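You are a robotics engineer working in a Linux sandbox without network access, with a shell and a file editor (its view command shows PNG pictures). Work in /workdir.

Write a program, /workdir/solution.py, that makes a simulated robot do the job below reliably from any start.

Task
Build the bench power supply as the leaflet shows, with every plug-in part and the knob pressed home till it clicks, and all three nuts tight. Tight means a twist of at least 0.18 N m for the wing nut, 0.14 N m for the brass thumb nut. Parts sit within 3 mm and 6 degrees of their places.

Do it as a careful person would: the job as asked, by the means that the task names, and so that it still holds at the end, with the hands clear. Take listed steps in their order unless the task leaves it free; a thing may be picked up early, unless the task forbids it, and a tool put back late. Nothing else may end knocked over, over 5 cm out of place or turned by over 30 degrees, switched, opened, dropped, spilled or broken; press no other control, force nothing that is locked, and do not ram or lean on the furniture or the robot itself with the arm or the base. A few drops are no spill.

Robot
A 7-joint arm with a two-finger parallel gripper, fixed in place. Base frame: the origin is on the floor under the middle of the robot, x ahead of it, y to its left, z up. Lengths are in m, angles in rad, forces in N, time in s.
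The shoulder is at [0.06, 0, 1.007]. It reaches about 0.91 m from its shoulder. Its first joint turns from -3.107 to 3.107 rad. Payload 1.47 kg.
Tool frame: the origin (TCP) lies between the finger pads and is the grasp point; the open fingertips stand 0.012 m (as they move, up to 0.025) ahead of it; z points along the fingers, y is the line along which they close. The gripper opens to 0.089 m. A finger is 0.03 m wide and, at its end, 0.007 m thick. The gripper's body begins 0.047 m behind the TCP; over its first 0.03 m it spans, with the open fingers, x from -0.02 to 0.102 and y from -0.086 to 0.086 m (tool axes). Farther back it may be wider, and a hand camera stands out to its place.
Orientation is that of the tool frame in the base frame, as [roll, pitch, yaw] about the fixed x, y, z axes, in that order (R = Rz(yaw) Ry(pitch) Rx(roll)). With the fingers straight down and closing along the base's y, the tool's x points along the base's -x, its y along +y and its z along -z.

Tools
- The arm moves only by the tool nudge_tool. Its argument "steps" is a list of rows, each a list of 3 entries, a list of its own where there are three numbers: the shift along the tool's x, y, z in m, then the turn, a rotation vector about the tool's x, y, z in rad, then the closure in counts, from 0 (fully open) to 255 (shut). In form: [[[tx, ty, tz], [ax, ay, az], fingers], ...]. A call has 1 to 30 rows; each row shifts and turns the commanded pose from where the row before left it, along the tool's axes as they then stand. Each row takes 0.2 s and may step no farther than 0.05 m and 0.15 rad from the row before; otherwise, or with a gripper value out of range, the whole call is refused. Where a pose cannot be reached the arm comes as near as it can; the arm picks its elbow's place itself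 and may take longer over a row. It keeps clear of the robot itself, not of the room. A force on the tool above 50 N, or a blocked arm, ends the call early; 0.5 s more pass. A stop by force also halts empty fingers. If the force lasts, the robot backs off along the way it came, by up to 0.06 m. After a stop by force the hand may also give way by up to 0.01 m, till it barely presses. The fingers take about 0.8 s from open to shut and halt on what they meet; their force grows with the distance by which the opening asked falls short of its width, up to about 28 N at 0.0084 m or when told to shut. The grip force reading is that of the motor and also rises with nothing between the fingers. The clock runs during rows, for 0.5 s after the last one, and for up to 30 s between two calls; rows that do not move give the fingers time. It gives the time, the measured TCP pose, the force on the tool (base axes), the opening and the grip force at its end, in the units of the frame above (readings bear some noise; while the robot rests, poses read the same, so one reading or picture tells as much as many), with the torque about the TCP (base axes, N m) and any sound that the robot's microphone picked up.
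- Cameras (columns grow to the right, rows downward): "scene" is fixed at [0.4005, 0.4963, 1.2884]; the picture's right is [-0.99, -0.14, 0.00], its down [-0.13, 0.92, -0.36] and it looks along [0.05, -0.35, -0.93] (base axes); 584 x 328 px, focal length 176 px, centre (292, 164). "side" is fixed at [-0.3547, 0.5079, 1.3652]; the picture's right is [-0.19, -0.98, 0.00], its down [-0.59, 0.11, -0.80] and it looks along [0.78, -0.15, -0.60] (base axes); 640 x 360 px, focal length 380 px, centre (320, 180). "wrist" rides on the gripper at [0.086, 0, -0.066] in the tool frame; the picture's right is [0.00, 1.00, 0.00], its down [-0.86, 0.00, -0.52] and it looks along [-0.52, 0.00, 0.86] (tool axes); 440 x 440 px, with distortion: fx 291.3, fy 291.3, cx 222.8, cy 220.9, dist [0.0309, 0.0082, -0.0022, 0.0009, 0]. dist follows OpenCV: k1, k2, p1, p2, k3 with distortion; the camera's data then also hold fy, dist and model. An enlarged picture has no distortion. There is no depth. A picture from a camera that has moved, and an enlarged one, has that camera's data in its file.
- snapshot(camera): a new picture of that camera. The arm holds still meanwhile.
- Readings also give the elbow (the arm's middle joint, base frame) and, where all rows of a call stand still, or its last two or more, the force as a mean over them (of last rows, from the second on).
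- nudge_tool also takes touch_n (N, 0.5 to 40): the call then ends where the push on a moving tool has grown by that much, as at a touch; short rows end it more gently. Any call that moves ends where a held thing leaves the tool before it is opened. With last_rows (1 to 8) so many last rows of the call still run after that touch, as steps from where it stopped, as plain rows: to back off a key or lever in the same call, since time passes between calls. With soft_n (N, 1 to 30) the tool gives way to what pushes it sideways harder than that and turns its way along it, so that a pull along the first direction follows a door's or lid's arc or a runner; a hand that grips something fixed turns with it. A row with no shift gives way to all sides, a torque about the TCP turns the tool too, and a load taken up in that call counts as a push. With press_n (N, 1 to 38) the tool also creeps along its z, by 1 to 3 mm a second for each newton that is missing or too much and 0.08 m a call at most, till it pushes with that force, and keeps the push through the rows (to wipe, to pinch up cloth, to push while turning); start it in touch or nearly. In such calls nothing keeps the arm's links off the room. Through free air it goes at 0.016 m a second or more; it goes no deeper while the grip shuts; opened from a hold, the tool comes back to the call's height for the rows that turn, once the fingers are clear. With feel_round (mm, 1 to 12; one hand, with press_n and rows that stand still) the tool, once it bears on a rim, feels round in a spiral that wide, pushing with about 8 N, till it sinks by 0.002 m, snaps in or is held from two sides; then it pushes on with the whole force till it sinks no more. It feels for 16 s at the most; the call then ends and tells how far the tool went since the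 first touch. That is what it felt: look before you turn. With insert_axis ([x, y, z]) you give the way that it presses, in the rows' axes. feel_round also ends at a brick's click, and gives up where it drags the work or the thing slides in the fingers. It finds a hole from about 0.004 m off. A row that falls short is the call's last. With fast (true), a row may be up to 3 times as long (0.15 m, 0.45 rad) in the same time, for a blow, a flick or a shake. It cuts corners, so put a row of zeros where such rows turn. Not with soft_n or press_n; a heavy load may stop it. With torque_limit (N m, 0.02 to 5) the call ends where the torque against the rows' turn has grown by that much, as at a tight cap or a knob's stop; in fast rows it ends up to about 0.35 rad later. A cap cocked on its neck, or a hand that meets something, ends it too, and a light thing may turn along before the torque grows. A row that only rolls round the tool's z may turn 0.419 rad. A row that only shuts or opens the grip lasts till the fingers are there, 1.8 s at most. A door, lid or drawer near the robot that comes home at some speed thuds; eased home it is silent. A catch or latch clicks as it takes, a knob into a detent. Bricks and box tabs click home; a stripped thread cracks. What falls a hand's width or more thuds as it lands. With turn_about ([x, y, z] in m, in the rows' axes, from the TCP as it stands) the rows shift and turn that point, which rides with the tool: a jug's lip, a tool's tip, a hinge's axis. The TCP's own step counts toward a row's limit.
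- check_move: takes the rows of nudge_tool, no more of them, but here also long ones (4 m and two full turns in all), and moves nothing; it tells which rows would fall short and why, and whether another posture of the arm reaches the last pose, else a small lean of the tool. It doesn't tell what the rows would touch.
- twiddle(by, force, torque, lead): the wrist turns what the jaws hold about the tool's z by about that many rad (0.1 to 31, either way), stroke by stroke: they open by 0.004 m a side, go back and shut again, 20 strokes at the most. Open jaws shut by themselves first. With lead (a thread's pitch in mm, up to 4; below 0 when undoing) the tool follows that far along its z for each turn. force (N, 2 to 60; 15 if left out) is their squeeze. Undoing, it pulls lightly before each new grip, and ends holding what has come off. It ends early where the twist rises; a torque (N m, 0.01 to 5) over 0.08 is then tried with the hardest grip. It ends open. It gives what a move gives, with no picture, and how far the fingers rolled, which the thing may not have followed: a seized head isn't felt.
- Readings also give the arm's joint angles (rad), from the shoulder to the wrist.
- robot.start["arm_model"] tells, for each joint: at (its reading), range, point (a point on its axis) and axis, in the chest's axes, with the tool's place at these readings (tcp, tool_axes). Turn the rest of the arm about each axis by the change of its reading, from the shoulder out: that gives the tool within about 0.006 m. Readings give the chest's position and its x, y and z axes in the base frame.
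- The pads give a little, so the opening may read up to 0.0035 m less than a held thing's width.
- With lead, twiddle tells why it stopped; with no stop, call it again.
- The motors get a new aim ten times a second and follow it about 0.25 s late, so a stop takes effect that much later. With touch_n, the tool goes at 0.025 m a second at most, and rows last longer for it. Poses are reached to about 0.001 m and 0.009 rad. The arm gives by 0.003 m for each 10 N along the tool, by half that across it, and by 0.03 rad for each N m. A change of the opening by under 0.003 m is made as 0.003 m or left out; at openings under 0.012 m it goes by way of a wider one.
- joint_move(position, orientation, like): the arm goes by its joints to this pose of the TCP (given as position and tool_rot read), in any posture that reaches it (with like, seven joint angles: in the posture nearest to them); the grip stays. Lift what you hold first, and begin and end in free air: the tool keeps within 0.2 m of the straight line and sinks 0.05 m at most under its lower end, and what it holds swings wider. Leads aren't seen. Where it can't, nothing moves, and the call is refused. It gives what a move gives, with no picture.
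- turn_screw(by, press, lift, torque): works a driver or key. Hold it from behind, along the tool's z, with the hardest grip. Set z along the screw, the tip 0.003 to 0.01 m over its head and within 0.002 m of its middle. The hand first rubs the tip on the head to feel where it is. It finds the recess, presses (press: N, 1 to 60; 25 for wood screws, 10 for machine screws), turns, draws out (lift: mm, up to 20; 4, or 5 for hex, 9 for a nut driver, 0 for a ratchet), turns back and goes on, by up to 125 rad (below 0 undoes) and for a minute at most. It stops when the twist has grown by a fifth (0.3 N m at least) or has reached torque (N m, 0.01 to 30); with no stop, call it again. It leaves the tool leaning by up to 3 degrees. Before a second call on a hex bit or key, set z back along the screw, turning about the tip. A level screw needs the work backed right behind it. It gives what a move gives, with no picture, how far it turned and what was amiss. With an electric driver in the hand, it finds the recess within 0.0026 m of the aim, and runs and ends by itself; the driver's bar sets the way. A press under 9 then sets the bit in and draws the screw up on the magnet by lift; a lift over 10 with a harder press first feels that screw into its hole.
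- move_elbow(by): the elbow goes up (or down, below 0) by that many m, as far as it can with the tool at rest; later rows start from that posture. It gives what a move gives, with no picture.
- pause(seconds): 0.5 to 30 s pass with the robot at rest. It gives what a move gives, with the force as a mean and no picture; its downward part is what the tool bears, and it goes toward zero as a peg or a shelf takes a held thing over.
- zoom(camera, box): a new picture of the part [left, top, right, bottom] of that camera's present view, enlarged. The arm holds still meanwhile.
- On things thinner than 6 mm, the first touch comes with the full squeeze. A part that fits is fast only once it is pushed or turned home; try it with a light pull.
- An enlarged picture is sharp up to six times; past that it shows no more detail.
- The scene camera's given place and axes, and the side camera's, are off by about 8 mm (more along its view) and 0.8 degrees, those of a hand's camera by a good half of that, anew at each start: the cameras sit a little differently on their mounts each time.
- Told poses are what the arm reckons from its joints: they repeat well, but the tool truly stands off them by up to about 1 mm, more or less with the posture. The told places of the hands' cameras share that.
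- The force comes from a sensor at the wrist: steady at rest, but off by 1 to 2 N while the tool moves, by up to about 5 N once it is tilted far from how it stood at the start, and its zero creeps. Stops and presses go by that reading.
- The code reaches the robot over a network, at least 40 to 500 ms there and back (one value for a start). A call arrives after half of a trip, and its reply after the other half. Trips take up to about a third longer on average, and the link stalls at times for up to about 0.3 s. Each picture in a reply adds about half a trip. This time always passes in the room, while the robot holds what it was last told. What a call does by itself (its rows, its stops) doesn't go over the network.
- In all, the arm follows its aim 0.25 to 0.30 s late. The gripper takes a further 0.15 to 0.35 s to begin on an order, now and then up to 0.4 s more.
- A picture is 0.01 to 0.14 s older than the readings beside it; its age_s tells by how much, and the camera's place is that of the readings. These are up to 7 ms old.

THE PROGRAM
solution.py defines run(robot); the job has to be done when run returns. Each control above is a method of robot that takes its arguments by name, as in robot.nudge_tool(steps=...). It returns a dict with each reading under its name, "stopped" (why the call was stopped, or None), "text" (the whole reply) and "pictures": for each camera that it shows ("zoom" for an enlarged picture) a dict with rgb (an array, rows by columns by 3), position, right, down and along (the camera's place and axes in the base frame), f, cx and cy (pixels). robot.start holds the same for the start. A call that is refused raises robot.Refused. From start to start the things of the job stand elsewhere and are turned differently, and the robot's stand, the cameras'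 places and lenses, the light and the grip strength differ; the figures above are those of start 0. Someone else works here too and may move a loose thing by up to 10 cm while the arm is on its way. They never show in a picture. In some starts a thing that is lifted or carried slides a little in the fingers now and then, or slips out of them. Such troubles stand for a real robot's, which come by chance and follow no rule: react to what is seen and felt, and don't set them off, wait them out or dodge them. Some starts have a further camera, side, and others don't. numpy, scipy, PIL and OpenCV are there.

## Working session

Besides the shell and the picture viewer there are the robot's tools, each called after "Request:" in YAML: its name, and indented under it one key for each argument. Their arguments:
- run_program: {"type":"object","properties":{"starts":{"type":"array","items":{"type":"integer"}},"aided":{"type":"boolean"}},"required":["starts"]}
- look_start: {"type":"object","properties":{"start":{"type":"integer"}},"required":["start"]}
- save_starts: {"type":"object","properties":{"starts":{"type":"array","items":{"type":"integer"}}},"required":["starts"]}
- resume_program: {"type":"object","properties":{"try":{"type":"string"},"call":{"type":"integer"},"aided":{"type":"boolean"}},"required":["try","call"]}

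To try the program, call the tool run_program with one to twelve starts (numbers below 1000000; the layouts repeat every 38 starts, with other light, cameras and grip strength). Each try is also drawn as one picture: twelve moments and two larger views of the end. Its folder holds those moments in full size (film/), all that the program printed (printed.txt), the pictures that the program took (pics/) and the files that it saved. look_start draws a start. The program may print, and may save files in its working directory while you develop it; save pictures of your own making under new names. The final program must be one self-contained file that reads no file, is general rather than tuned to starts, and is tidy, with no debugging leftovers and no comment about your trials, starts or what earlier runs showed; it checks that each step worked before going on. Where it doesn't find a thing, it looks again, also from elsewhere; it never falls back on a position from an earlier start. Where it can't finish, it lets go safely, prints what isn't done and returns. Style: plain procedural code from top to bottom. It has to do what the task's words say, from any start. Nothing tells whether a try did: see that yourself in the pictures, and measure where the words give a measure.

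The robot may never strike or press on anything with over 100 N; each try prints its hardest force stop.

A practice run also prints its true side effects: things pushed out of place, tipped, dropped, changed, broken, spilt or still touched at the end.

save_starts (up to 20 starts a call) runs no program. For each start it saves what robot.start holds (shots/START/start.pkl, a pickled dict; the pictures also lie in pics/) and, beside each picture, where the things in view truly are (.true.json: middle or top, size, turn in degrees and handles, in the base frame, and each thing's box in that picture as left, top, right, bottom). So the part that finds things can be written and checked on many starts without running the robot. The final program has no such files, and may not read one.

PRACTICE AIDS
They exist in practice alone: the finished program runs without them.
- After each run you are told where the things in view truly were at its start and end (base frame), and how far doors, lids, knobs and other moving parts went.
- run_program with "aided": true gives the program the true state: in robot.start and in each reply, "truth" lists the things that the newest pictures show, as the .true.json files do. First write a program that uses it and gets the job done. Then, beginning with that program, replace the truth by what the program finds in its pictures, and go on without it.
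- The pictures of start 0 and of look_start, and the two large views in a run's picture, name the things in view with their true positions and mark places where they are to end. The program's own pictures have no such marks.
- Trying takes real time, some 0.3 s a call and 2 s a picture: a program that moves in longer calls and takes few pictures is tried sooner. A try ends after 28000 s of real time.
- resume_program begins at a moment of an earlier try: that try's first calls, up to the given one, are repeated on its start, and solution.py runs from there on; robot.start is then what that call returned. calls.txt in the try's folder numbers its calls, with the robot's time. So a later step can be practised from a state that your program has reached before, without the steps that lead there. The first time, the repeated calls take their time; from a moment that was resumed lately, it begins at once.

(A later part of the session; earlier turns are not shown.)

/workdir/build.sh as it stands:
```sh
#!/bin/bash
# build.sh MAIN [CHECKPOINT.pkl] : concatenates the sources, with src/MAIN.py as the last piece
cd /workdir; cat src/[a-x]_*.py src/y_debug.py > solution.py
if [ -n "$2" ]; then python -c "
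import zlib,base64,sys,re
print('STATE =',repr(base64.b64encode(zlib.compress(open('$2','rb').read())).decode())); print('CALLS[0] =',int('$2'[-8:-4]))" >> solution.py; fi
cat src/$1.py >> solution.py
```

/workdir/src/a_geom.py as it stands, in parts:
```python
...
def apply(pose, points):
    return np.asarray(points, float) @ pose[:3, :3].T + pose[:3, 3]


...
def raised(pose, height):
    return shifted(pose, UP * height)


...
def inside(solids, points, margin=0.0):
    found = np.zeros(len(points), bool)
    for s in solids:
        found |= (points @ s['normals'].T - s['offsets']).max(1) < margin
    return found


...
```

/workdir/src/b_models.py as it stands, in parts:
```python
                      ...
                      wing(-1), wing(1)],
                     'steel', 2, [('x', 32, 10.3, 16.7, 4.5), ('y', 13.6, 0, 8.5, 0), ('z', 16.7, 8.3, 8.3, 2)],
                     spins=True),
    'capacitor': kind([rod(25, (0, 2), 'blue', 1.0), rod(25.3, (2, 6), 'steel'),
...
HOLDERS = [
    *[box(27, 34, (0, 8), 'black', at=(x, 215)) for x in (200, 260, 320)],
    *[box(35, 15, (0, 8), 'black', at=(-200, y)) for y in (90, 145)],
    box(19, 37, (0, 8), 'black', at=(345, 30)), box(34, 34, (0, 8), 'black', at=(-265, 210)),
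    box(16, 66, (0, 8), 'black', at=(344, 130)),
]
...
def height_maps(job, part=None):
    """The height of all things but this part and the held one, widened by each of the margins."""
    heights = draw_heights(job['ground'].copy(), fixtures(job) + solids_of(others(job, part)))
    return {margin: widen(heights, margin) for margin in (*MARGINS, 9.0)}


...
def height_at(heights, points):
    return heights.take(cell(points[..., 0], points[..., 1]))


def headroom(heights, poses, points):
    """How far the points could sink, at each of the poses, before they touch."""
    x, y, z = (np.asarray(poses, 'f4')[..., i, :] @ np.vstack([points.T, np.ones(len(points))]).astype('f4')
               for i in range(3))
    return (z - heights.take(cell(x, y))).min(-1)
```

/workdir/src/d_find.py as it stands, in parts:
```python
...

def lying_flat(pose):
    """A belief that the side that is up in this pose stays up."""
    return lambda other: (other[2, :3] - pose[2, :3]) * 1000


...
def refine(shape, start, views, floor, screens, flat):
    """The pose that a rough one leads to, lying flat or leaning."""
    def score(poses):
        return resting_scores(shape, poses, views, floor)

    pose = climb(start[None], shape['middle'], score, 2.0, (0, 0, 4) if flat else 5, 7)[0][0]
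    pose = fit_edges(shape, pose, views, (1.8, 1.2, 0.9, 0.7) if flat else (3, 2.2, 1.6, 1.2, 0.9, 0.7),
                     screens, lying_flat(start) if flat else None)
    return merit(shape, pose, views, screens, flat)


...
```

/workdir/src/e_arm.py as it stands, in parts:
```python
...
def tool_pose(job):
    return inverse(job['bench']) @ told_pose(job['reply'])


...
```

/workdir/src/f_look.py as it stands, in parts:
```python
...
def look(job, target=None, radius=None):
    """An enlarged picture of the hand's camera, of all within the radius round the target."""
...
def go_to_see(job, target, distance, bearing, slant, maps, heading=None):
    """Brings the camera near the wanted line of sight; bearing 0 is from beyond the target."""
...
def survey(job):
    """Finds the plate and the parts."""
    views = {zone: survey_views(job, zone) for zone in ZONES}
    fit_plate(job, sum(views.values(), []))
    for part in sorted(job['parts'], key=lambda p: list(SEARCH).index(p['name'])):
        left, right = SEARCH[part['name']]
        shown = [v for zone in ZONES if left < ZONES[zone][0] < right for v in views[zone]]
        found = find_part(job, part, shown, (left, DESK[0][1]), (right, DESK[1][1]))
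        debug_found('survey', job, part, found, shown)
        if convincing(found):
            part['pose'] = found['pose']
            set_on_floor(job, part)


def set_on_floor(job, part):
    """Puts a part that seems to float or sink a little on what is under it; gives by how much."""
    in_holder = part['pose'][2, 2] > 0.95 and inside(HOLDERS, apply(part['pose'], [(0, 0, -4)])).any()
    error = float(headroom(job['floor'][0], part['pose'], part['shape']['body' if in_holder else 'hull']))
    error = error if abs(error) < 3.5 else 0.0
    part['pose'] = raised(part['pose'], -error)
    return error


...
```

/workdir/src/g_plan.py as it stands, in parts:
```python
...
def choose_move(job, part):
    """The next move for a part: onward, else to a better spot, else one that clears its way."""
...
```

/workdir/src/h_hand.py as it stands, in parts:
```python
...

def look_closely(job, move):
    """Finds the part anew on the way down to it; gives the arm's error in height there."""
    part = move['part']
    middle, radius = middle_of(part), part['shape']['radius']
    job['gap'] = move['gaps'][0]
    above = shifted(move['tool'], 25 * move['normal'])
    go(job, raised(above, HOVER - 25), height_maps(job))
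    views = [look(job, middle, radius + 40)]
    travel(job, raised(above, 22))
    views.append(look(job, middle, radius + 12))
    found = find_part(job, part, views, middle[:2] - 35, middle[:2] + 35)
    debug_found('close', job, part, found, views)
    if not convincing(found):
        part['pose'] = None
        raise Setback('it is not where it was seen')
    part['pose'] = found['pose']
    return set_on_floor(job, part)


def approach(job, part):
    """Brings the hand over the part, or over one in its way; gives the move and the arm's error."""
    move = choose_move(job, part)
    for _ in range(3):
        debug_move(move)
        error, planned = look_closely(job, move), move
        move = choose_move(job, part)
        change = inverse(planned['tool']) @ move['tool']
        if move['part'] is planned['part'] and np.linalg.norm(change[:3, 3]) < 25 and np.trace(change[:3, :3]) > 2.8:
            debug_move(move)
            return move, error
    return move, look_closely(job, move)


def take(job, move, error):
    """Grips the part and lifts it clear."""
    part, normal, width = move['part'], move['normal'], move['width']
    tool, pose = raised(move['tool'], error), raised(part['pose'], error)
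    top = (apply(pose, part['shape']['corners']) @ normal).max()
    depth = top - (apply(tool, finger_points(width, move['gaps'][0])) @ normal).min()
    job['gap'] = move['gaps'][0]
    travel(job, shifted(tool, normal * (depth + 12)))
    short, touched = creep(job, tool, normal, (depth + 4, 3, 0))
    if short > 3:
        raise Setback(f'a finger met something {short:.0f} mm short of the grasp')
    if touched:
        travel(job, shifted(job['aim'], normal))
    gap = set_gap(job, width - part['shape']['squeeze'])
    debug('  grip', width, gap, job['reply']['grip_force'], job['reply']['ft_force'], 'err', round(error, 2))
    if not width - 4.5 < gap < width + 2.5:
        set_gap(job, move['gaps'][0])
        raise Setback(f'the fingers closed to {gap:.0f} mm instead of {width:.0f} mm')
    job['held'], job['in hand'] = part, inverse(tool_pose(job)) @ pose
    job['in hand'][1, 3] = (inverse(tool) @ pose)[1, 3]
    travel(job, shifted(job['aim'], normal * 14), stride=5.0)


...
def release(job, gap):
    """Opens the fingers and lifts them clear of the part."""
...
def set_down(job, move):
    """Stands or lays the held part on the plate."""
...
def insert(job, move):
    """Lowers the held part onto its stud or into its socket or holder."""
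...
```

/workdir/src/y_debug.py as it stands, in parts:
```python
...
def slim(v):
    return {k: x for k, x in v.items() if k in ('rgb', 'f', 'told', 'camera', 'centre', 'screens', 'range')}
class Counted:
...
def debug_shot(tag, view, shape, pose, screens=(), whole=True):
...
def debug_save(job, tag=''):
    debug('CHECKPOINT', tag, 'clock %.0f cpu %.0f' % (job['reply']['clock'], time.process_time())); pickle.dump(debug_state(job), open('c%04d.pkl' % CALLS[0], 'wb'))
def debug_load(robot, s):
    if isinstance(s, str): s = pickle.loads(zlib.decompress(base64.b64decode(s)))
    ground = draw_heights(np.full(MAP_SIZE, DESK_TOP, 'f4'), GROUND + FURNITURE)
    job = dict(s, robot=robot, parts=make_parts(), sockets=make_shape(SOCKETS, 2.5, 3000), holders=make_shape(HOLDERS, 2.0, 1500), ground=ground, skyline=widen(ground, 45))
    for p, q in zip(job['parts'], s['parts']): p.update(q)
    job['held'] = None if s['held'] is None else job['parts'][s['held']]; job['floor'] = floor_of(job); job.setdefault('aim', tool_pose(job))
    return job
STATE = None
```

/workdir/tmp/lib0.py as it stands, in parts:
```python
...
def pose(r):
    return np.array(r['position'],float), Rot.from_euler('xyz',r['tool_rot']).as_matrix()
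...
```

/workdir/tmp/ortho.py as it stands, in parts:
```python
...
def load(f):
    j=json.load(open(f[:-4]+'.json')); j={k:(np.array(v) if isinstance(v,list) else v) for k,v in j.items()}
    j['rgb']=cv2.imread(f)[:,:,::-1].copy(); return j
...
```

```bash
cd /workdir; ls runs; ls runs/011_start1 | head -80; cat runs/011_start1/log.txt | cut -c1-220; cat tmp/sh.py tmp/off.py
```

```text
002_start1
003_start0
004_start0
005_start0
005_start13
005_start5
005_start6
006_start0
007_start0
008_start0
009_start0
010_start1
010_start10
010_start2
010_start3
010_start4
010_start5
010_start6
010_start7
010_start8
010_start9
011_start1
012_start1
013_start1
014_start1
015_start1
bins.pkl
c0047.pkl
c0080.pkl
c0103.pkl
c0126.pkl
calls.txt
calls_full.txt
film
film.png
log.txt
pics
printed.txt
s001_survey.jpg
s002_survey.jpg
s003_survey.jpg
s004_survey.jpg
s005_survey.jpg
s006_survey.jpg
s007_survey.jpg
s008_survey.jpg
s009_survey.jpg
s010_survey.jpg
s011_survey.jpg
s012_survey.jpg
s013_survey.jpg
s014_survey.jpg
s015_survey.jpg
s016_survey.jpg
s017_survey.jpg
s018_survey.jpg
s019_survey.jpg
s020_survey.jpg
s021_close.jpg
s022_held.jpg
s023_local.jpg
s024_close.jpg
s025_held.jpg
s026_local.jpg
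s027_close.jpg
s028_held.jpg
s029_local.jpg
solution.py
v0063_close.pkl
v0074_held.pkl
v0086_close.pkl
v0097_held.pkl
v0109_close.pkl
v0120_held.pkl
   5 board [np.float64(-0.38), np.float64(0.66)]
  17 calibrate [0.76 0.83 0.85 0.8  0.86 0.79] [ 0.76  3.03 -4.99] [ 0.29 -0.24  0.16] [254.59 296.75 751.07] [  0.    0.  -44.9] [0.4  0.14 0.2  0.17 0.2  0.17]
  47 plate [-0.76 -0.13  0.43] [-0.    0.02 -0.05] 0.84
  47   survey meter panel c-0.04 e0.28 LEAN [59.98 -1.84 10.45] up [-0.06 -0.86 -0.51]
  47   survey transformer c0.59 e0.90 LEAN [-358.58  133.95   13.79] up [ 0. -0.  1.]
  47   survey rubber pad c0.92 e0.76  [-339.63  209.85   11.44] up [-0. -0.  1.]
  47   survey clamp disc c0.92 e0.74  [-340.2    30.25   13.28] up [-0. -0.  1.]
  47   survey rectifier c0.76 e0.70  [-204.49   -7.58   14.24] up [ 1. -0.  0.]
  47   survey yellow fuse c0.84 e0.74  [-270.49  120.44    4.93] up [0. 1. 0.]
  47   survey red fuse c0.74 e0.73  [-272.54  -16.14    5.54] up [ 0.  1. -0.]
  47   survey knob c0.76 e0.71  [-149.75   21.29    8.73] up [ 0. -0.  1.]
  47   survey wing nut c0.77 e0.74 LEAN [-212.78   63.31    6.67] up [0.34 0.94 0.02]
  47   survey regulator card c0.18 e0.66 LEAN [344.92 130.17  31.15] up [-0. -0.  1.]
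  47   survey capacitor c0.86 e0.82  [380.63 187.52  12.24] up [0. 1. 0.]
  47   survey capacitor c0.72 e0.81  [399.18 -19.57  11.59] up [0. 1. 0.]
  47   survey purple relay c0.76 e0.74  [201.05  53.49  11.04] up [ 1.  0. -0.]
  47   survey orange relay c0.45 e0.82  [296.44  51.65  10.7 ] up [1. 0. 0.]
  47   survey white relay c0.83 e0.79  [433.08 116.29  -0.69] up [ 1. -0. -0.]
  47   survey terminal block c0.80 e0.79  [226.58  -3.77   6.69] up [ 1.  0. -0.]
  47   survey thumb nut c0.65 e0.64 LEAN [413.37  62.56  -5.18] up [-0.04  0.08  1.  ]
  47   survey thumb nut c0.45 e0.71 LEAN [164.27   6.98   6.38] up [0.08 0.01 1.  ]
  47   survey spacer c0.87 e0.87  [194.07 102.74  17.67] up [-0.  0.  1.]
  47   survey spacer c0.81 e0.85  [384.88 137.04  17.58] up [0. 0. 1.]
  47 CHECKPOINT  clock 43 cpu 41
  59  move rubber pad mount 0.08 0 0 w 54 drop 4.0 [61. 61.] tcp in part [ 0.    0.   20.14] to [-96.44 209.04  11.54]
  63   close rubber pad c0.95 e0.83  [-339.41  210.22   11.38] up [ 0. -0.  1.] [0.22 0.37 0.03] [-0.   -0.   23.77]
  63  move rubber pad mount 0.08 0 0 w 54 drop 4.0 [61. 61.] tcp in part [ 0.    0.   20.14] to [-96.44 209.04  11.54]
  65   creep 8.310000000000004 [-0.05  0.44 -1.15] [ 0.03  0.18 -0.4 ] [-0.3, 0.5, -0.3] None
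  66   creep 3 [-0.4   0.37  1.16] [ 0.21 -0.25  0.12] [0.1, -0.1, 0.0] None
  67   creep 0 [ 0.03 -1.04 -0.14] [-0.37  0.23  0.12] [-0.1, 0.3, -0.4] None
  68   grip 54 53.6 8.3 [-0.2, 0.2, -0.5] err 0.03
  74   held rubber pad c0.87 e0.80  [-97.44 210.2   68.32] up [0.01 0.01 1.  ] [0.11 0.11 0.06] [0.  0.1 0. ]
  75   local [ 0.1  -0.07 -0.09] [ 0.   -0.   -0.04] [678. 813.]
  76   creep 50.05 [0.45 0.34 0.2 ] [-0.31  0.25 -0.2 ] [0.0, 0.4, -0.5] None
  77   creep 47 [0.1  0.13 0.05] [ 0.2   0.19 -0.2 ] [-0.4, 0.1, -0.4] None
  78   creep 4.0 [ 0.32 -0.22 -0.05] [ 0.09 -0.09  0.14] [-0.1, 0.1, -0.1] None
  78   in 3.95 False [-96.09 208.85  15.5 ]
  80 CHECKPOINT  clock 117 cpu 43
  80  move transformer mount 0.02 0 0 w 58.2 drop 0.0 [65.2 65.2] tcp in part [-0.    0.   23.98] to [-96.44 209.04  14.14]
  86   close transformer c0.56 e0.89  [-358.2   133.74   12.67] up [ 0. -0.  1.] [ 0.38 -0.2  -1.45] [ 0.    0.   -0.48]
  86  move transformer mount 0.02 0 0 w 58.2 drop 0.0 [65.2 65.2] tcp in part [ 0.    0.   23.98] to [-96.44 209.04  14.14]
  88   creep 29.04999999999998 [-0.61 -0.04 -0.52] [ 0.35 -0.15 -0.23] [-0.1, 0.1, -0.3] None
  89   creep 3 [ 0.15 -0.25  0.13] [-0.07  0.18 -0.23] [0.2, 0.0, -0.5] None
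  90   creep 0 [ 0.35 -0.31  0.03] [-0.01  0.2   0.28] [-0.2, 0.2, -0.5] None
  91   grip 58.2 58.4 27.9 [-0.1, -0.4, -0.3] err -1.45
  97   held transformer c0.30 e0.92  [-95.71 209.49  80.83] up [0.01 0.   1.  ] [-0.06  0.21 -0.76] [ 0.03  0.3  -0.  ]
  98   local [-0.02 -0.24  0.01] [-0.    0.   -0.06] [504. 669.]
  99   creep 47.449999999999996 [-0.61 -0.41  0.22] [ 0.27 -0.14  0.09] [0.2, -0.1, -3.5] None
 100   creep 44.4 [ 0.24  0.43 -0.23] [-0.17  0.28  0.08] [0.4, 0.5, -3.9] None
 101   creep -1.5 [0.61 0.08 1.57] [-0.17 -0.18 -0.54] [0.4, 0.0, -2.6] stopped in row 12: the force on the tool changed by as much as was asked; the commanded pose now lies on the row's line, as far along as the tool go
 101   in 0.07 True [-95.75 209.05  14.21]
 103 CHECKPOINT  clock 151 cpu 45
 103  move clamp disc mount 0.08 0 0 w 48 drop 4.0 [55. 55.] tcp in part [ 0.    0.   20.77] to [-96.45 209.04  42.14]
 109   close clamp disc c0.92 e0.81  [-339.41   29.92   12.26] up [-0.  0.  1.] [ 0.79 -0.33 -0.79] [  0.    -0.   -16.89]
 109  move clamp disc mount 0.08 0 0 w 48 drop 4.0 [55. 55.] tcp in part [-0.    0.   20.77] to [-96.45 209.04  42.14]
 111   creep 12.099999999999996 [-0.26 -0.21  0.44] [-0.01  0.01 -0.04] [0.3, 0.5, -0.5] None
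 112   creep 3 [ 0.31  0.36 -0.26] [-0.06 -0.15 -0.04] [-0.3, 0.2, -0.7] None
 113   creep 0 [ 0.73 -0.35 -0.06] [ 0.46  0.46 -0.04] [0.2, -0.1, -0.3] None
 114   grip 48 48.800000000000004 27.6 [0.0, -0.1, -0.1] err -0.79
 120   held clamp disc c-0.02 e0.87  [-95.99 208.73  70.42] up [0.01 0.   1.  ] [-0.26  0.24 -0.07] [-0.    0.22 -0.  ]
 121   local [ 0.16 -0.08  0.15] [ 0.   -0.   -0.11] [579. 754.]
 122   creep 19.450000000000003 [ 0.37  0.3  -0.52] [-0.11 -0.04  0.17] [0.2, -0.1, -0.9] None
 123   creep 16.4 [0.37 0.3  0.23] [-0.11 -0.04  0.17] [0.0, 0.5, -1.1] None
 124   creep 4.0 [-0.62 -0.26  0.53] [-0.17  0.52 -0.23] [0.6, 0.4, -0.6] None
 124   in 4.53 False [-97.25 208.71  46.67]
 126 CHECKPOINT  clock 181 cpu 47
import sys,glob,cv2,numpy as np
# sh.py RUN [tagfilter] [from] [to] : contact sheet of the debug shots
run=sorted(glob.glob('/workdir/runs/'+sys.argv[1]+'*'))[0]; tags=sys.argv[2].split(',') if len(sys.argv)>2 else ['']
fs=[f for f in sorted(glob.glob(run+'/s*.jpg')) if any(t in f.split('/')[-1] for t in tags)]
fs=fs[int(sys.argv[3]) if len(sys.argv)>3 else 0:int(sys.argv[4]) if len(sys.argv)>4 else None]
ims=[cv2.imread(f) for f in fs]; n=min(8,len(ims)); o=np.zeros((220*((len(ims)+n-1)//n),220*n,3),'u1')
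for k,i in enumerate(ims): o[k//n*220:k//n*220+220,k%n*220:k%n*220+220]=i
cv2.imwrite('/workdir/tmp/t.png',o)
# offline helpers
import sys,pickle,glob,json,time,os,numpy as np,cv2
sys.path.insert(0,'/workdir')
import solution as S
from solution import *
np.set_printoptions(suppress=True,precision=2,linewidth=170)
class R: pass
def fatten(v):
    v=dict(v); t=v['rgb'].astype('f4'); v['tone']=cv2.GaussianBlur(t,(0,0),0.7); v['smooth']=cv2.GaussianBlur(t,(0,0),1.6); return v
def mkjob(s):
    r=R(); r.start=pickle.load(open(f'/workdir/shots/{s%38 if s%38<20 else 0}/start.pkl','rb')); return new_job(r)
def overlay(view,items,scale=2,screens=()):
    im=cv2.resize(view['rgb'][...,::-1],None,fx=scale,fy=scale,interpolation=cv2.INTER_CUBIC)
    for shape,pose,*col in items:
        seen,pts=outline(shape,pose,view,screens)
        for p in (project(view,apply(pose,pts))[0]+0.5)*scale-0.5:
            cv2.circle(im,tuple(np.round(p).astype(int)),0 if scale<3 else 1,col[0] if col else (255,0,255),-1)
    return im
def crop(view,shape,pose,size=150,r=None):
    c,d=project(view,apply(pose,shape['middle'])); h=(r or shape['radius']*1.35)*view['f']/d; k=size/2/h
    M=np.array([[k,0,size/2-k*c[0]],[0,k,size/2-k*c[1]]])
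    im=cv2.warpAffine(np.ascontiguousarray(view['rgb'][...,::-1]),M,(size,size),flags=cv2.INTER_CUBIC)
    seen,pts=outline(shape,pose,view)
    for p in project(view,apply(pose,pts))[0]*k+M[:,2]:
        cv2.circle(im,tuple(np.round(p).astype(int)),0,(255,0,255) if shape.get('colour') not in('purple','red') else (0,255,0),-1)
    return im
def sheet(ims,n,out='/workdir/tmp/t.png'):
    h=max(i.shape[0] for i in ims); w=max(i.shape[1] for i in ims)
    o=np.zeros((h*((len(ims)+n-1)//n),w*n,3),np.uint8)
    for k,i in enumerate(ims): o[k//n*h:k//n*h+i.shape[0],k%n*w:k%n*w+i.shape[1]]=i
    cv2.imwrite(out,o)
def label(im,t,y=11):
    cv2.putText(im,t,(2,y),0,0.38,(0,0,0),2); cv2.putText(im,t,(2,y),0,0.38,(0,255,255),1); return im
def picview(job,path,gap=89,dist=300.):
    d=json.load(open(path[:-4]+'.json')); d['rgb']=cv2.imread(path)[...,::-1].copy()
    axes=Rotation.from_matrix(np.array([d['right'],d['down'],d['along']]).T).as_matrix()
    tool=frame(np.array(d['position'])*1000,axes)@inverse(frame((85.7,0.9,-67.3),LENS[:3,:3]))
    job['reply']=dict(position=tool[:3,3]/1000,tool_rot=Rotation.from_matrix(tool[:3,:3]).as_euler('xyz'),finger_gap=gap/1000)
    return make_view(job,d,dist)
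```

View /workdir/start0/pics/000_side.png

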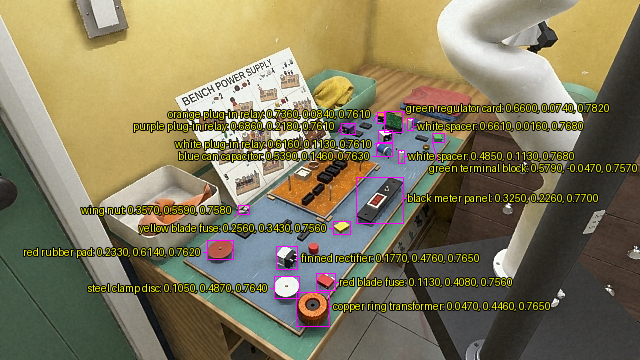

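```bash
cd /workdir; cat src/z_survey.py; ls runs/010_start2 runs/010_start2/pics | head -70; python - <<'E'
import pickle
d=pickle.load(open('runs/010_start2/survey.pkl','rb'))
print(type(d), d.keys() if isinstance(d,dict) else len(d))
for k,v in d.items():
    print(k,type(v), len(v) if hasattr(v,'__len__') else '')
E
```

```text
def run(robot):
    t=time.time()
    job = new_job(robot)
    find_bench(job); debug('bench',np.round(job['bench'][:3,3],1),job['reply']['clock'],time.time()-t,time.process_time())
    calibrate(job); debug(job['reply']['clock'],time.time()-t,time.process_time())
    V = {z: [slim(v) for v in survey_views(job, z)] for z in ('left', 'right')}
    debug(job['reply']['clock'],time.time()-t,time.process_time())
    maps=height_maps(job)
    go_to_see(job,np.array([0,310,50.]),330,180,20,maps); V['leaf']=[slim(look(job,np.array([150,305,35.]),60))]
    pickle.dump(dict(V=V, bench=job['bench'], mount=job['mount']), open('survey.pkl', 'wb'))
runs/010_start2:
calls.txt
film
film.png
log.txt
pics
printed.txt
solution.py
survey.pkl

runs/010_start2/pics:
000_scene.json
000_scene.png
000_side.json
000_side.png
000_wrist.json
000_wrist.png
004_zoom.json
004_zoom.png
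006_zoom.json
006_zoom.png
008_zoom.json
008_zoom.png
009_zoom.json
009_zoom.png
012_zoom.json
012_zoom.png
014_zoom.json
014_zoom.png
016_zoom.json
016_zoom.png
019_zoom.json
019_zoom.png
021_zoom.json
021_zoom.png
023_zoom.json
023_zoom.png
026_zoom.json
026_zoom.png
027_zoom.json
027_zoom.png
028_zoom.json
028_zoom.png
029_zoom.json
029_zoom.png
031_zoom.json
031_zoom.png
032_zoom.json
032_zoom.png
033_zoom.json
033_zoom.png
034_zoom.json
034_zoom.png
037_zoom.json
037_zoom.png
038_zoom.json
038_zoom.png
039_zoom.json
039_zoom.png
040_zoom.json
040_zoom.png
042_zoom.json
042_zoom.png
043_zoom.json
043_zoom.png
044_zoom.json
044_zoom.png
045_zoom.json
045_zoom.png
047_zoom.json
<class 'dict'> dict_keys(['V', 'bench', 'mount'])
V <class 'dict'> 3
bench <class 'numpy.ndarray'> 4
mount <class 'numpy.ndarray'> 4
```

```bash
cd /workdir; python - <<'E'
import pickle,glob,cv2,numpy as np
ims=[]
for f in sorted(glob.glob('runs/0[01][09]_*/survey.pkl')):
    d=pickle.load(open(f,'rb'))
    if 'leaf' in d['V']:
        im=np.ascontiguousarray(d['V']['leaf'][0]['rgb'][...,::-1]); im=cv2.resize(im,(330,330),interpolation=cv2.INTER_AREA); cv2.putText(im,f[5:16],(2,12),0,0.5,(0,0,255),1); ims.append(im)
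n=4;o=np.zeros((330*((len(ims)+n-1)//n),330*n,3),'u1')
for k,i in enumerate(ims): o[k//n*330:k//n*330+330,k%n*330:k%n*330+330]=i
cv2.imwrite('tmp/t.png',o)
E
```

```text
(no output)
```

View /workdir/tmp/t.png

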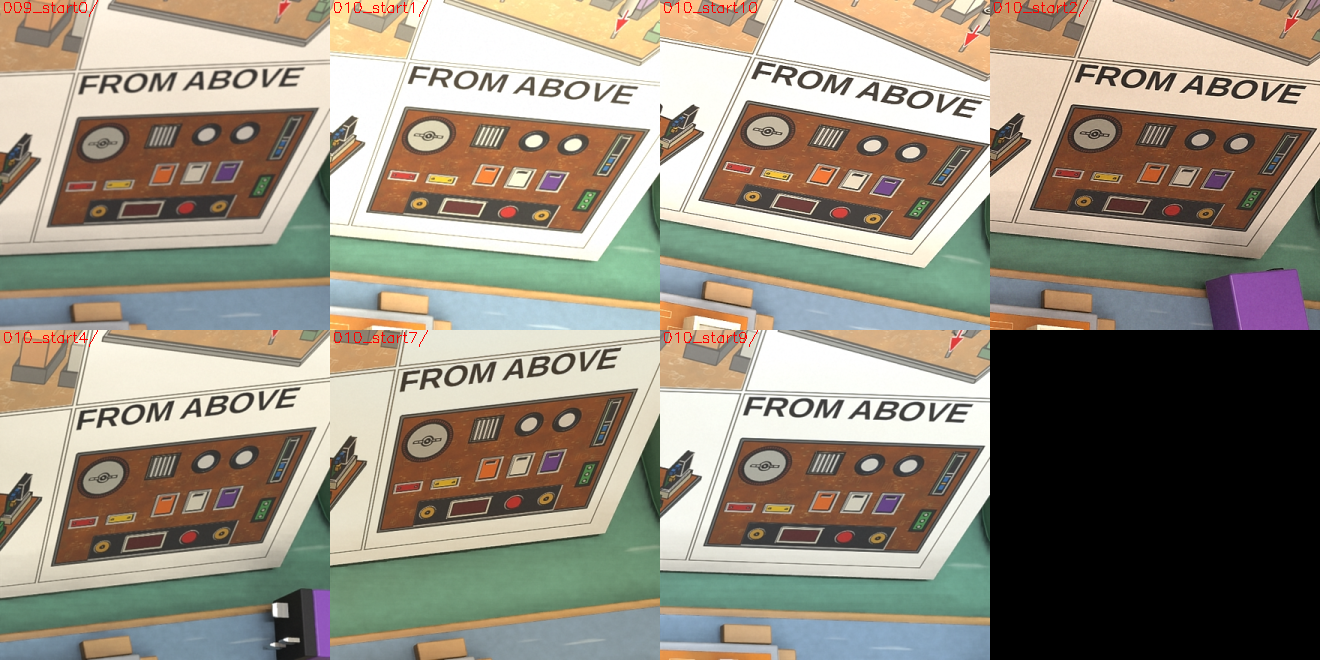

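```bash
cd /workdir; python - <<'E'
import re
def sub(f,a,b,n=1):
    s=open(f).read(); assert a in s,(f,a); open(f,'w').write(s.replace(a,b,n))
sub('src/b_models.py',"""                     'steel', 2, [('x', 32, 10.3, 16.7, 4.5), ('y', 13.6, 0, 8.5, 0), ('z', 16.7, 8.3, 8.3, 2)],
                     spins=True),""","""                     'steel', 2, [('x', 31.6, 10.3, 16.7, 0, 0, -1.5), ('z', 16.7, 8.3, 8.3, 2)],
                     spins=True),""")
sub('src/d_find.py','''def lying_flat(pose):
    """A belief that the side that is up in this pose stays up."""
    return lambda other: (other[2, :3] - pose[2, :3]) * 1000
''','''def bearing_points(shape, pose):
    """The points that a shape may rest on; in a holder or a socket its pins bear nothing."""
    seated = pose[2, 2] > 0.95 and inside(HOLDERS, apply(pose, [(0, 0, -4)])).any()
    return shape['body' if seated else 'hull']


def at_rest(shape, pose, floor, flat):
    """A belief that the shape stays on what is under it, and with the same side up if it is flat."""
    points = bearing_points(shape, pose)
    under = height_at(floor[0], apply(pose, points))

    def belief(other):
        gap = (apply(other, points)[:, 2] - under).min()
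        return np.r_[3 * gap / np.hypot(1, gap / 6), (other[2, :3] - pose[2, :3]) * 1000 * flat]
    return belief
''')
sub('src/d_find.py',"screens, lying_flat(start) if flat else None)","screens, at_rest(shape, pose, floor, flat))")
sub('src/f_look.py','''    """Puts a part that seems to float or sink a little on what is under it; gives by how much."""
    in_holder = part['pose'][2, 2] > 0.95 and inside(HOLDERS, apply(part['pose'], [(0, 0, -4)])).any()
    error = float(headroom(job['floor'][0], part['pose'], part['shape']['body' if in_holder else 'hull']))
    error = error if abs(error) < 3.5 else 0.0
    part['pose'] = raised(part['pose'], -error)
    return error
''','''    """Puts a part that seems to float or sink a little on what is under it."""
    gap = float(headroom(job['floor'][0], part['pose'], bearing_points(part['shape'], part['pose'])))
    if abs(gap) < 6.5:
        part['pose'] = raised(part['pose'], -gap)
''')
sub('src/h_hand.py','''"""Finds the part anew on the way down to it; gives the arm's error in height there."""''','''"""Finds the part anew on the way down to it."""''')
sub('src/h_hand.py',"    return set_on_floor(job, part)\n","    set_on_floor(job, part)\n")
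sub('src/h_hand.py','''    """Brings the hand over the part, or over one in its way; gives the move and the arm's error."""''','''    """Brings the hand over the part, or over one in its way; gives the move."""''')
sub('src/h_hand.py',"        error, planned = look_closely(job, move), move\n        move = choose_move(job, part)\n","        look_closely(job, move)\n        planned, move = move, choose_move(job, part)\n")
sub('src/h_hand.py',"            return move, error\n    return move, look_closely(job, move)\n","            return move\n    look_closely(job, move)\n    return move\n")
sub('src/h_hand.py',"def take(job, move, error):","def take(job, move):")
sub('src/h_hand.py',"    tool, pose = raised(move['tool'], error), raised(part['pose'], error)\n","    tool, pose = move['tool'], part['pose']\n    low_wing = part['name'] == 'wing nut' and abs(pose[2, 2]) < 0.7\n")
sub('src/h_hand.py',"(depth + 4, 3, 0))","(depth + 4, 3, -6 if low_wing else 0), 3.0)")
sub('src/h_hand.py',"    if touched:\n        travel","    if touched and not low_wing:\n        travel")
sub('src/h_hand.py',", 'err', round(error, 2))",", 'short', round(short, 2), touched)")
E
cat > src/z_exp.py <<'E'
def run(robot):
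    robot = Counted(robot)
    job = debug_load(robot, STATE)
    part = job['parts'][3]
    for _ in range(4):
        move = approach(job, part)
        take(job, move)
        if move['purpose'] == 'mount': break
        set_down(job, move)
        debug_save(job, 'down')
    insert(job, move)
    debug_save(job, 'on stud')
E
./build.sh z_exp runs/011_start1/c0126.pkl
```

```text
(no output)
```

Request:
resume_program:
  try: "011_start1"
  call: 126

```text
start 1: the program ran to its end; ended at 216 s after 21 calls; force stops 0; side effects: psu wing is still touched; picture: runs/016_start1/film.png
truly, at the start (base frame, m): red rubber pad middle [0.162, 0.685, 0.762], turned -45.0 degrees; copper ring transformer middle [0.095, 0.645, 0.765], turned -56.0 degrees; steel clamp disc middle [0.035, 0.558, 0.764], turned -45.0 degrees; white spacer middle [0.464, 0.232, 0.768], turned 34.0 degrees; white spacer middle [0.623, 0.121, 0.768], turned -65.0 degrees; black meter panel middle [0.254, 0.296, 0.77], turned -45.0 degrees; wing nut middle [0.148, 0.492, 0.757], turned -48.0 degrees; orange plug-in relay middle [0.5, 0.123, 0.761], turned -57.0 degrees; white plug-in relay middle [0.642, 0.072, 0.75], turned -107.0 degrees; purple plug-in relay middle [0.434, 0.192, 0.761], turned -107.0 degrees; red blade fuse middle [0.049, 0.477, 0.756], turned 156.0 degrees; yellow blade fuse middle [0.148, 0.573, 0.756], turned 122.0 degrees; finned rectifier middle [0.104, 0.436, 0.765], turned 45.0 degrees; green regulator card middle [0.59, 0.144, 0.782], turned -45.0 degrees; green terminal block middle [0.411, 0.133, 0.757], turned 27.0 degrees; blue can capacitor middle [0.522, 0.0, 0.763], turned 47.0 degrees
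truly, at the end (base frame, m): red rubber pad middle [0.333, 0.513, 0.764], turned -39.0 degrees; copper ring transformer middle [0.334, 0.513, 0.78], turned -37.0 degrees; steel clamp disc middle [0.333, 0.513, 0.797], turned -43.0 degrees; white spacer middle [0.464, 0.232, 0.768], turned 34.0 degrees; white spacer middle [0.623, 0.121, 0.768], turned -65.0 degrees; black meter panel middle [0.254, 0.296, 0.77], turned -45.0 degrees; wing nut middle [0.333, 0.513, 0.814], turned -37.0 degrees; orange plug-in relay middle [0.5, 0.123, 0.761], turned -52.0 degrees; white plug-in relay middle [0.642, 0.072, 0.75], turned -107.0 degrees; purple plug-in relay middle [0.434, 0.192, 0.761], turned -103.0 degrees; red blade fuse middle [0.049, 0.477, 0.756], turned 156.0 degrees; yellow blade fuse middle [0.148, 0.573, 0.756], turned 122.0 degrees; finned rectifier middle [0.104, 0.436, 0.765], turned 40.0 degrees; green regulator card middle [0.59, 0.144, 0.782], turned -45.0 degrees; green terminal block middle [0.411, 0.133, 0.757], turned 30.0 degrees; blue can capacitor middle [0.522, 0.0, 0.763], turned 47.0 degrees
```

```bash
cd /workdir; cat runs/016_start1/log.txt | cut -c1-200; python tmp/sh.py 016
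```

```text
 126  move wing nut mount 0.20 50h 37l w 31.6 drop 0.0 [38.6 38.6] tcp in part [ 6.99 19.27 22.17] to [-96.45 209.04  56.54]
 132   close wing nut c0.76 e0.83  [-212.45   63.11    6.87] up [0.34 0.94 0.02] [ 0.33 -0.19 -0.02] [ 0.  -0.  -0.6]
 132  move wing nut mount 0.20 50h 37l w 31.6 drop 0.0 [38.6 38.6] tcp in part [ 6.99 19.27 22.17] to [-96.45 209.04  56.54]
 134   creep 16.501081690427547 [ 0.19 -0.46 -0.05] [-0.06  0.   -0.12] [0.4, 0.8, -0.9] None
 135   creep 3 [ 0.14  0.46 -0.46] [-0.06  0.04 -0.19] [0.0, 0.5, -0.5] None
 136   creep -6 [ 0.22 -0.4   4.44] [-0.06  0.   -0.12] [-0.1, 0.7, 0.1] stopped in row 5: the force on the tool changed by as much as was asked; the commanded pose now lies on the row's line, as far 
 137   grip 31.6 31.2 27.7 [0.4, 0.4, 0.8] short -1.57 True
 143   held wing nut c0.09 e0.64  [-94.98 209.34  75.45] up [0.   0.01 1.  ] [-0.4  -0.04 -0.39] [ 0.   0.2 -0. ]
 144   local [-0.02  0.19  0.23] [-0.    0.    0.03] [687. 801.]
 145   creep 5.05 [ 1.16 -0.08  0.22] [ 0.31 -0.27 -0.03] [-0.3, 0.4, -0.6] None
 146   creep 2.0 [-0.18 -0.15  0.27] [ 0.31 -0.27 -0.03] [-0.3, 0.4, -0.4] None
 147   creep -1.5 [ 1.58 -0.08  0.57] [ 0.36 -0.24 -0.36] [0.0, -2.5, 0.3] stopped in row 4: the force on the tool changed by as much as was asked; the commanded pose now lies on the row's line, as fa
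 147   in -0.93 True [-94.84 209.2   55.48]
 147 CHECKPOINT on stud clock 216 cpu 5
```

View /workdir/tmp/t.png

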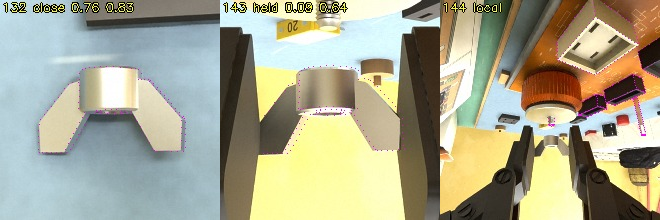

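```bash
cd /workdir; ls runs/*/arm.pkl; python - <<'E'
import pickle,glob,numpy as np
from scipy.spatial.transform import Rotation as R
np.set_printoptions(suppress=True,precision=2,linewidth=170)
d=pickle.load(open(sorted(glob.glob('runs/*/arm.pkl'))[-1],'rb'))
last=None
for tag,cmd,rel,T,v in d:
    k=np.r_[T[:3,3],R.from_matrix(T[:3,:3]).as_euler('xyz',degrees=True)]
    if last is None or np.abs(k-last).max()>0.15: print(tag,cmd,rel,k)
    last=k
E
tail -12 runs/016_start1/calls_full.txt | cut -c1-700
```

```text
runs/012_start1/arm.pkl
runs/013_start1/arm.pkl
x [0. 0. 0. 0. 0. 0.] [ 0.14 -0.24  0.2  -0.06 -0.11  0.  ] [ 331.9   513.1   835.   -179.34   -0.52   74.71]
x [0.3 0.  0.  0.  0.  0. ] [ 1.05  0.44  0.01 -0.06 -0.06  0.  ] [ 332.8   513.8   835.2  -179.34   -0.57   74.71]
x [1.2 0.  0.  0.  0.  0. ] [ 1.93  0.61  0.01 -0.06 -0.06  0.  ] [ 333.2   514.6   835.2  -179.34   -0.57   74.71]
x [1.5 0.  0.  0.  0.  0. ] [ 1.83  0.64  0.21 -0.06 -0.11  0.  ] [ 333.2   514.5   835.   -179.34   -0.52   74.71]
x [2.1 0.  0.  0.  0.  0. ] [ 2.49 -0.37  0.23 -0.06 -0.06  0.  ] [ 332.4   515.4   835.   -179.34   -0.57   74.71]
x [2.4 0.  0.  0.  0.  0. ] [ 3.18  0.27  0.13 -0.06 -0.11  0.  ] [ 333.2   515.9   835.1  -179.34   -0.52   74.71]
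X [3.4 0.  0.  0.  0.  0. ] [ 3.99  0.57  0.44 -0.06 -0.11  0.  ] [ 333.7   516.6   834.8  -179.34   -0.52   74.71]
X [3.6 0.  0.  0.  0.  0. ] [ 4.08  0.54  0.24 -0.06 -0.11  0.  ] [ 333.7   516.7   835.   -179.34   -0.52   74.71]
X [4.4 0.  0.  0.  0.  0. ] [ 5.43  0.18  0.36 -0.06 -0.11  0.  ] [ 333.7   518.1   834.9  -179.34   -0.52   74.71]
X [4.6 0.  0.  0.  0.  0. ] [ 4.89  0.43  0.05 -0.06 -0.11  0.  ] [ 333.8   517.5   835.2  -179.34   -0.52   74.71]
X [5.2 0.  0.  0.  0.  0. ] [ 6.11 -0.01  0.27 -0.06 -0.11  0.  ] [ 333.7   518.8   835.   -179.34   -0.52   74.71]
X [5.4 0.  0.  0.  0.  0. ] [ 6.04  0.11  0.07 -0.06 -0.11  0.  ] [ 333.8   518.7   835.2  -179.34   -0.52   74.71]
X [6.2 0.  0.  0.  0.  0. ] [ 7.07  0.45  0.07 -0.06 -0.11  0.  ] [ 334.4   519.6   835.2  -179.34   -0.52   74.71]
X [7.2 0.  0.  0.  0.  0. ] [ 7.97  0.73  0.28 -0.06 -0.06  0.  ] [ 334.9   520.4   835.   -179.34   -0.57   74.71]
X [8.2 0.  0.  0.  0.  0. ] [ 9.27  0.17  0.4  -0.06 -0.06  0.  ] [ 334.7   521.8   834.9  -179.34   -0.57   74.71]
X [8.4 0.  0.  0.  0.  0. ] [ 9.1   0.32  0.5  -0.06 -0.11  0.  ] [ 334.8   521.6   834.8  -179.34   -0.52   74.71]
X [9.4 0.  0.  0.  0.  0. ] [10.17  0.44  0.21 -0.06 -0.11  0.  ] [ 335.2   522.6   835.1  -179.34   -0.52   74.71]
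X [10.6  0.   0.   0.   0.   0. ] [11.59 -0.05  0.33 -0.06 -0.11  0.  ] [ 335.1   524.1   835.   -179.34   -0.52   74.71]
X [10.2  0.   0.   0.   0.   0. ] [10.48  0.04  0.41 -0.06 -0.11  0.  ] [ 334.9   523.    834.9  -179.34   -0.52   74.71]
X [10.  0.  0.  0.  0.  0.] [10.67 -0.01  0.42 -0.06 -0.11  0.  ] [ 334.9   523.2   834.9  -179.34   -0.52   74.71]
X [9.4 0.  0.  0.  0.  0. ] [ 9.52  0.72  0.5  -0.06 -0.06  0.  ] [ 335.3   521.9   834.8  -179.34   -0.57   74.71]
X [8.4 0.  0.  0.  0.  0. ] [ 9.    0.34  0.39 -0.06 -0.06  0.  ] [ 334.8   521.5   834.9  -179.34   -0.57   74.71]
X [8.2 0.  0.  0.  0.  0. ] [ 9.15  0.51  0.59 -0.06 -0.11  0.  ] [ 335.    521.6   834.7  -179.34   -0.52   74.71]
X [7.8 0.  0.  0.  0.  0. ] [ 8.17 -0.05  0.59 -0.06 -0.11  0.  ] [ 334.2   520.8   834.7  -179.34   -0.52   74.71]
X [6.8 0.  0.  0.  0.  0. ] [ 6.55  0.49  0.57 -0.06 -0.11  0.  ] [ 334.3   519.1   834.7  -179.34   -0.52   74.71]
X [6.6 0.  0.  0.  0.  0. ] [ 6.75  0.44  0.47 -0.06 -0.11  0.  ] [ 334.3   519.3   834.8  -179.34   -0.52   74.71]
X [5.6 0.  0.  0.  0.  0. ] [ 5.94  0.14  0.56 -0.06 -0.06  0.  ] [ 333.8   518.6   834.7  -179.34   -0.57   74.71]
X [4.4 0.  0.  0.  0.  0. ] [ 4.45  0.76  0.44 -0.06 -0.06  0.  ] [ 334.    517.    834.8  -179.34   -0.57   74.71]
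X [4.2 0.  0.  0.  0.  0. ] [ 4.42  0.66  0.64 -0.06 -0.11  0.  ] [ 333.9   517.    834.6  -179.34   -0.52   74.71]
X [3.4 0.  0.  0.  0.  0. ] [ 3.79  0.21  0.34 -0.06 -0.06  0.  ] [ 333.3   516.5   834.9  -179.34   -0.57   74.71]
Z [ 3.   0.  -0.6  0.   0.   0. ] [ 3.58  0.16 -0.76 -0.06 -0.06  0.  ] [ 333.2   516.3   836.   -179.34   -0.57   74.71]
Z [ 3.   0.  -1.6  0.   0.   0. ] [ 3.61  0.24 -1.66 -0.06 -0.06  0.  ] [ 333.3   516.3   836.9  -179.34   -0.57   74.71]
Z [ 3.   0.  -2.6  0.   0.   0. ] [ 3.41  0.18 -2.67 -0.06 -0.06  0.  ] [ 333.2   516.1   837.9  -179.34   -0.57   74.71]
Z [ 3.   0.  -3.6  0.   0.   0. ] [ 3.54  0.24 -3.76 -0.06 -0.06  0.  ] [ 333.3   516.2   839.   -179.34   -0.57   74.71]
Z [ 3.   0.  -4.6  0.   0.   0. ] [ 3.59  0.01 -4.66 -0.06 -0.06  0.  ] [ 333.1   516.3   839.9  -179.34   -0.57   74.71]
Z [ 3.   0.  -5.6  0.   0.   0. ] [ 3.62  0.41 -5.77 -0.06 -0.06  0.  ] [ 333.5   516.2   841.   -179.34   -0.57   74.71]
r3 [ 3.   0.  -6.   0.6  0.   0. ] [ 3.57  0.63 -5.67  0.4   0.06 -0.  ] [ 333.7   516.1   840.9  -178.88   -0.69   74.71]
r3 [ 3.   0.  -6.   1.2  0.   0. ] [ 3.57  0.63 -5.67  0.86  0.29  0.11] [ 333.7   516.1   840.9  -178.42   -0.92   74.6 ]
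r3 [ 3.   0.  -6.   1.5  0.   0. ] [ 3.6   0.72 -5.67  1.09 -0.17  0.12] [ 333.8   516.1   840.9  -178.19   -0.46   74.6 ]
r3 [ 3.  0. -6.  1.  0.  0.] [ 3.68  1.01 -5.87  0.57  0.06  0.11] [ 334.1   516.1   841.1  -178.71   -0.69   74.6 ]
r3 [ 3.   0.  -6.   0.9  0.   0. ] [ 3.38  0.68 -5.77  0.69  0.06  0.11] [ 333.7   515.9   841.   -178.59   -0.69   74.6 ]
r3 [ 3.   0.  -6.   0.5  0.   0. ] [ 3.52  0.43 -5.77  0.17 -0.11  0.  ] [ 333.5   516.1   841.   -179.11   -0.52   74.71]
r3 [ 3.   0.  -6.   0.2  0.   0. ] [ 3.42  0.46 -5.77 -0.06  0.29 -0.  ] [ 333.5   516.    841.   -179.34   -0.92   74.71]
r3 [ 3.  0. -6.  0.  0.  0.] [ 3.49  0.34 -5.87 -0.46  0.06  0.11] [ 333.4   516.1   841.1  -179.74   -0.69   74.6 ]
r5 [ 3.   0.  -6.   0.   0.   0.4] [ 3.49  0.34 -5.77 -0.41  0.06  0.63] [ 333.4   516.1   841.   -179.68   -0.69   74.08]
r5 [ 3.   0.  -6.   0.   0.   0.9] [ 3.49  0.34 -5.77 -0.47  0.07  1.03] [ 333.4   516.1   841.   -179.74   -0.69   73.68]
r5 [ 3.   0.  -6.   0.   0.   1.4] [ 3.49  0.34 -5.77 -0.42  0.07  1.49] [ 333.4   516.1   841.   -179.68   -0.69   73.22]
r5 [ 3.   0.  -6.   0.   0.   1.2] [ 3.47  0.24 -5.77 -0.47  0.07  1.03] [ 333.3   516.1   841.   -179.74   -0.69   73.68]
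r5 [ 3.   0.  -6.   0.   0.   0.7] [ 3.47  0.24 -5.77 -0.41  0.06  0.63] [ 333.3   516.1   841.   -179.68   -0.69   74.08]
r5 [ 3.   0.  -6.   0.   0.   0.2] [ 3.47  0.24 -5.77 -0.46  0.06 -0.  ] [ 333.3   516.1   841.   -179.74   -0.69   74.71]
142 nudge_tool {'steps': 1} 
    clock: 209.1 | position: [0.3535, 0.5074, 0.8408] | tool_rot: [3.141, 0.661, -0.26] | ft_force: [-0.4, 0.1, 0.0] | wrist_torque: [0.0, -0.06, 0.01] | finger_gap: 0.0312 | grip_force: 27.6 | joint angles: [0.653, 0.782, 0.257, 1.372, 0.421, 1.335, 0.955] | elbow: [0.2449, 0.158, 1.1789] | joints allow a turn about the tool's z of: [2.269, -4.712] | chest position: [0.0001, -0.0, 1.0069] | chest axes: [[1.0, 0.0, 0.0], [0.0, 1.0, 0.0], [0.0, 0.0, 1.0]]
143 zoom {'camera': 'wrist', 'box': [161, 229, 282, 350]} 
    3.64 times; it has an f, cx and cy of its own
144 zoom {'camera': 'wrist', 'box': [0, 0, 440, 440]} 
    1.02 times; it has an f, cx and cy of its own
145 nudge_tool {'steps': 5, 'touch_n': 4.0} 
    clock: 212.6 | position: [0.3532, 0.5075, 0.8356] | tool_rot: [3.142, 0.66, -0.26] | ft_force: [-0.3, 0.4, -0.6] | wrist_torque: [-0.02, -0.01, 0.05] | finger_gap: 0.0312 | grip_force: 28.2 | joint angles: [0.654, 0.789, 0.255, 1.377, 0.419, 1.326, 0.951] | elbow: [0.245, 0.1591, 1.1781] | joints allow a turn about the tool's z of: [2.269, -4.712] | chest position: [0.0001, -0.0, 1.0069] | chest axes: [[1.0, 0.0, 0.0], [0.0, 1.0, 0.0], [0.0, 0.0, 1.0]]
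146 nudge_tool {'steps': 4, 'touch_n': 4.0} 
    clock: 214.0 | position: [0.3522, 0.5084, 0.8326] | tool_rot: [3.142, 0.66, -0.26] | ft_force: [-0.3, 0.4, -0.4] | wrist_torque: [-0.01, -0.02, 0.05] | finger_gap: 0.0312 | grip_force: 28.1 | joint angles: [0.656, 0.794, 0.257, 1.377, 0.419, 1.321, 0.951] | elbow: [0.2461, 0.16, 1.1761] | joints allow a turn about the tool's z of: [2.269, -4.712] | chest position: [0.0001, -0.0, 1.0069] | chest axes: [[1.0, 0.0, 0.0], [0.0, 1.0, 0.0], [0.0, 0.0, 1.0]]
147 nudge_tool {'steps': 4, 'touch_n': 4.0} 
    clock: 215.9 | position: [0.3535, 0.5072, 0.8294] | tool_rot: [-3.14, 0.66, -0.265] | ft_force: [0.0, -2.5, 0.3] | wrist_torque: [0.1, -0.03, -0.21] | finger_gap: 0.0132 | grip_force: 28.0 | joint angles: [0.653, 0.792, 0.255, 1.386, 0.424, 1.309, 0.948] | elbow: [0.2459, 0.1589, 1.176] | joints allow a turn about the tool's z of: [2.269, -4.712] | chest position: [0.0001, -0.0001, 1.0069] | chest axes: [[1.0, 0.0, 0.0], [0.0, 1.0, 0.0001], [0.0, -0.0001, 1.0]] | stopped in row 4: the force on the tool changed by as much as was asked; the commanded pose now lies on the row's line, as far along as the tool got
```

```bash
cd /workdir; cat > src/z_exp.py <<'E'
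def run(robot):
    robot = Counted(robot)
    job = debug_load(robot, STATE)
    part = job['parts'][3]
    S = np.array([-96.5, 209, 58])
    def pic(tag):
        v = look(job, S, 30); debug_shot(tag, v, part['shape'], part['pose'] if job['held'] is None else tool_pose(job) @ job['in hand']); return v
    pic('held')
    release(job, 44); pic('free')
    maps = height_maps(job)
    go_to_see(job, S, 170, 0, 0, maps); v1 = pic('top')
    go_to_see(job, S, 170, 90, 55, maps); v2 = pic('side')
    go_to_see(job, S, 170, -90, 55, maps); v3 = pic('side')
    pickle.dump([slim(v) for v in (v1, v2, v3)], open('views.pkl', 'wb'))
    debug_save(job, 'loose')
E
./build.sh z_exp runs/016_start1/c0147.pkl
```

```text
(no output)
```

Request:
resume_program:
  try: "016_start1"
  call: 147

```text
start 1: the program ran to its end; ended at 234 s after 16 calls; force stops 0; side effects: none; picture: runs/017_start1/film.png
truly, at the start (base frame, m): red rubber pad middle [0.162, 0.685, 0.762], turned -45.0 degrees; copper ring transformer middle [0.095, 0.645, 0.765], turned -56.0 degrees; steel clamp disc middle [0.035, 0.558, 0.764], turned -45.0 degrees; white spacer middle [0.464, 0.232, 0.768], turned 34.0 degrees; white spacer middle [0.623, 0.121, 0.768], turned -65.0 degrees; black meter panel middle [0.254, 0.296, 0.77], turned -45.0 degrees; wing nut middle [0.148, 0.492, 0.757], turned -48.0 degrees; orange plug-in relay middle [0.5, 0.123, 0.761], turned -57.0 degrees; white plug-in relay middle [0.642, 0.072, 0.75], turned -107.0 degrees; purple plug-in relay middle [0.434, 0.192, 0.761], turned -107.0 degrees; red blade fuse middle [0.049, 0.477, 0.756], turned 156.0 degrees; yellow blade fuse middle [0.148, 0.573, 0.756], turned 122.0 degrees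; finned rectifier middle [0.104, 0.436, 0.765], turned 45.0 degrees; green regulator card middle [0.59, 0.144, 0.782], turned -45.0 degrees; green terminal block middle [0.411, 0.133, 0.757], turned 27.0 degrees; blue can capacitor middle [0.522, 0.0, 0.763], turned 47.0 degrees
truly, at the end (base frame, m): red rubber pad middle [0.333, 0.513, 0.764], turned -39.0 degrees; copper ring transformer middle [0.334, 0.513, 0.78], turned -37.0 degrees; steel clamp disc middle [0.333, 0.513, 0.797], turned -43.0 degrees; white spacer middle [0.464, 0.232, 0.768], turned 34.0 degrees; white spacer middle [0.623, 0.121, 0.768], turned -65.0 degrees; black meter panel middle [0.254, 0.296, 0.77], turned -45.0 degrees; wing nut middle [0.333, 0.513, 0.814], turned -37.0 degrees; orange plug-in relay middle [0.5, 0.123, 0.761], turned -53.0 degrees; white plug-in relay middle [0.642, 0.072, 0.75], turned -107.0 degrees; purple plug-in relay middle [0.434, 0.192, 0.761], turned -104.0 degrees; red blade fuse middle [0.049, 0.477, 0.756], turned 156.0 degrees; yellow blade fuse middle [0.148, 0.573, 0.756], turned 122.0 degrees; finned rectifier middle [0.104, 0.436, 0.765], turned 38.0 degrees; green regulator card middle [0.59, 0.144, 0.782], turned -45.0 degrees; green terminal block middle [0.411, 0.133, 0.757], turned 25.0 degrees; blue can capacitor middle [0.522, 0.0, 0.763], turned 47.0 degrees
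```

```bash
cd /workdir; cat runs/017_start1/log.txt | cut -c1-200; python tmp/sh.py 017
```

```text
 163 CHECKPOINT loose clock 234 cpu 2
```

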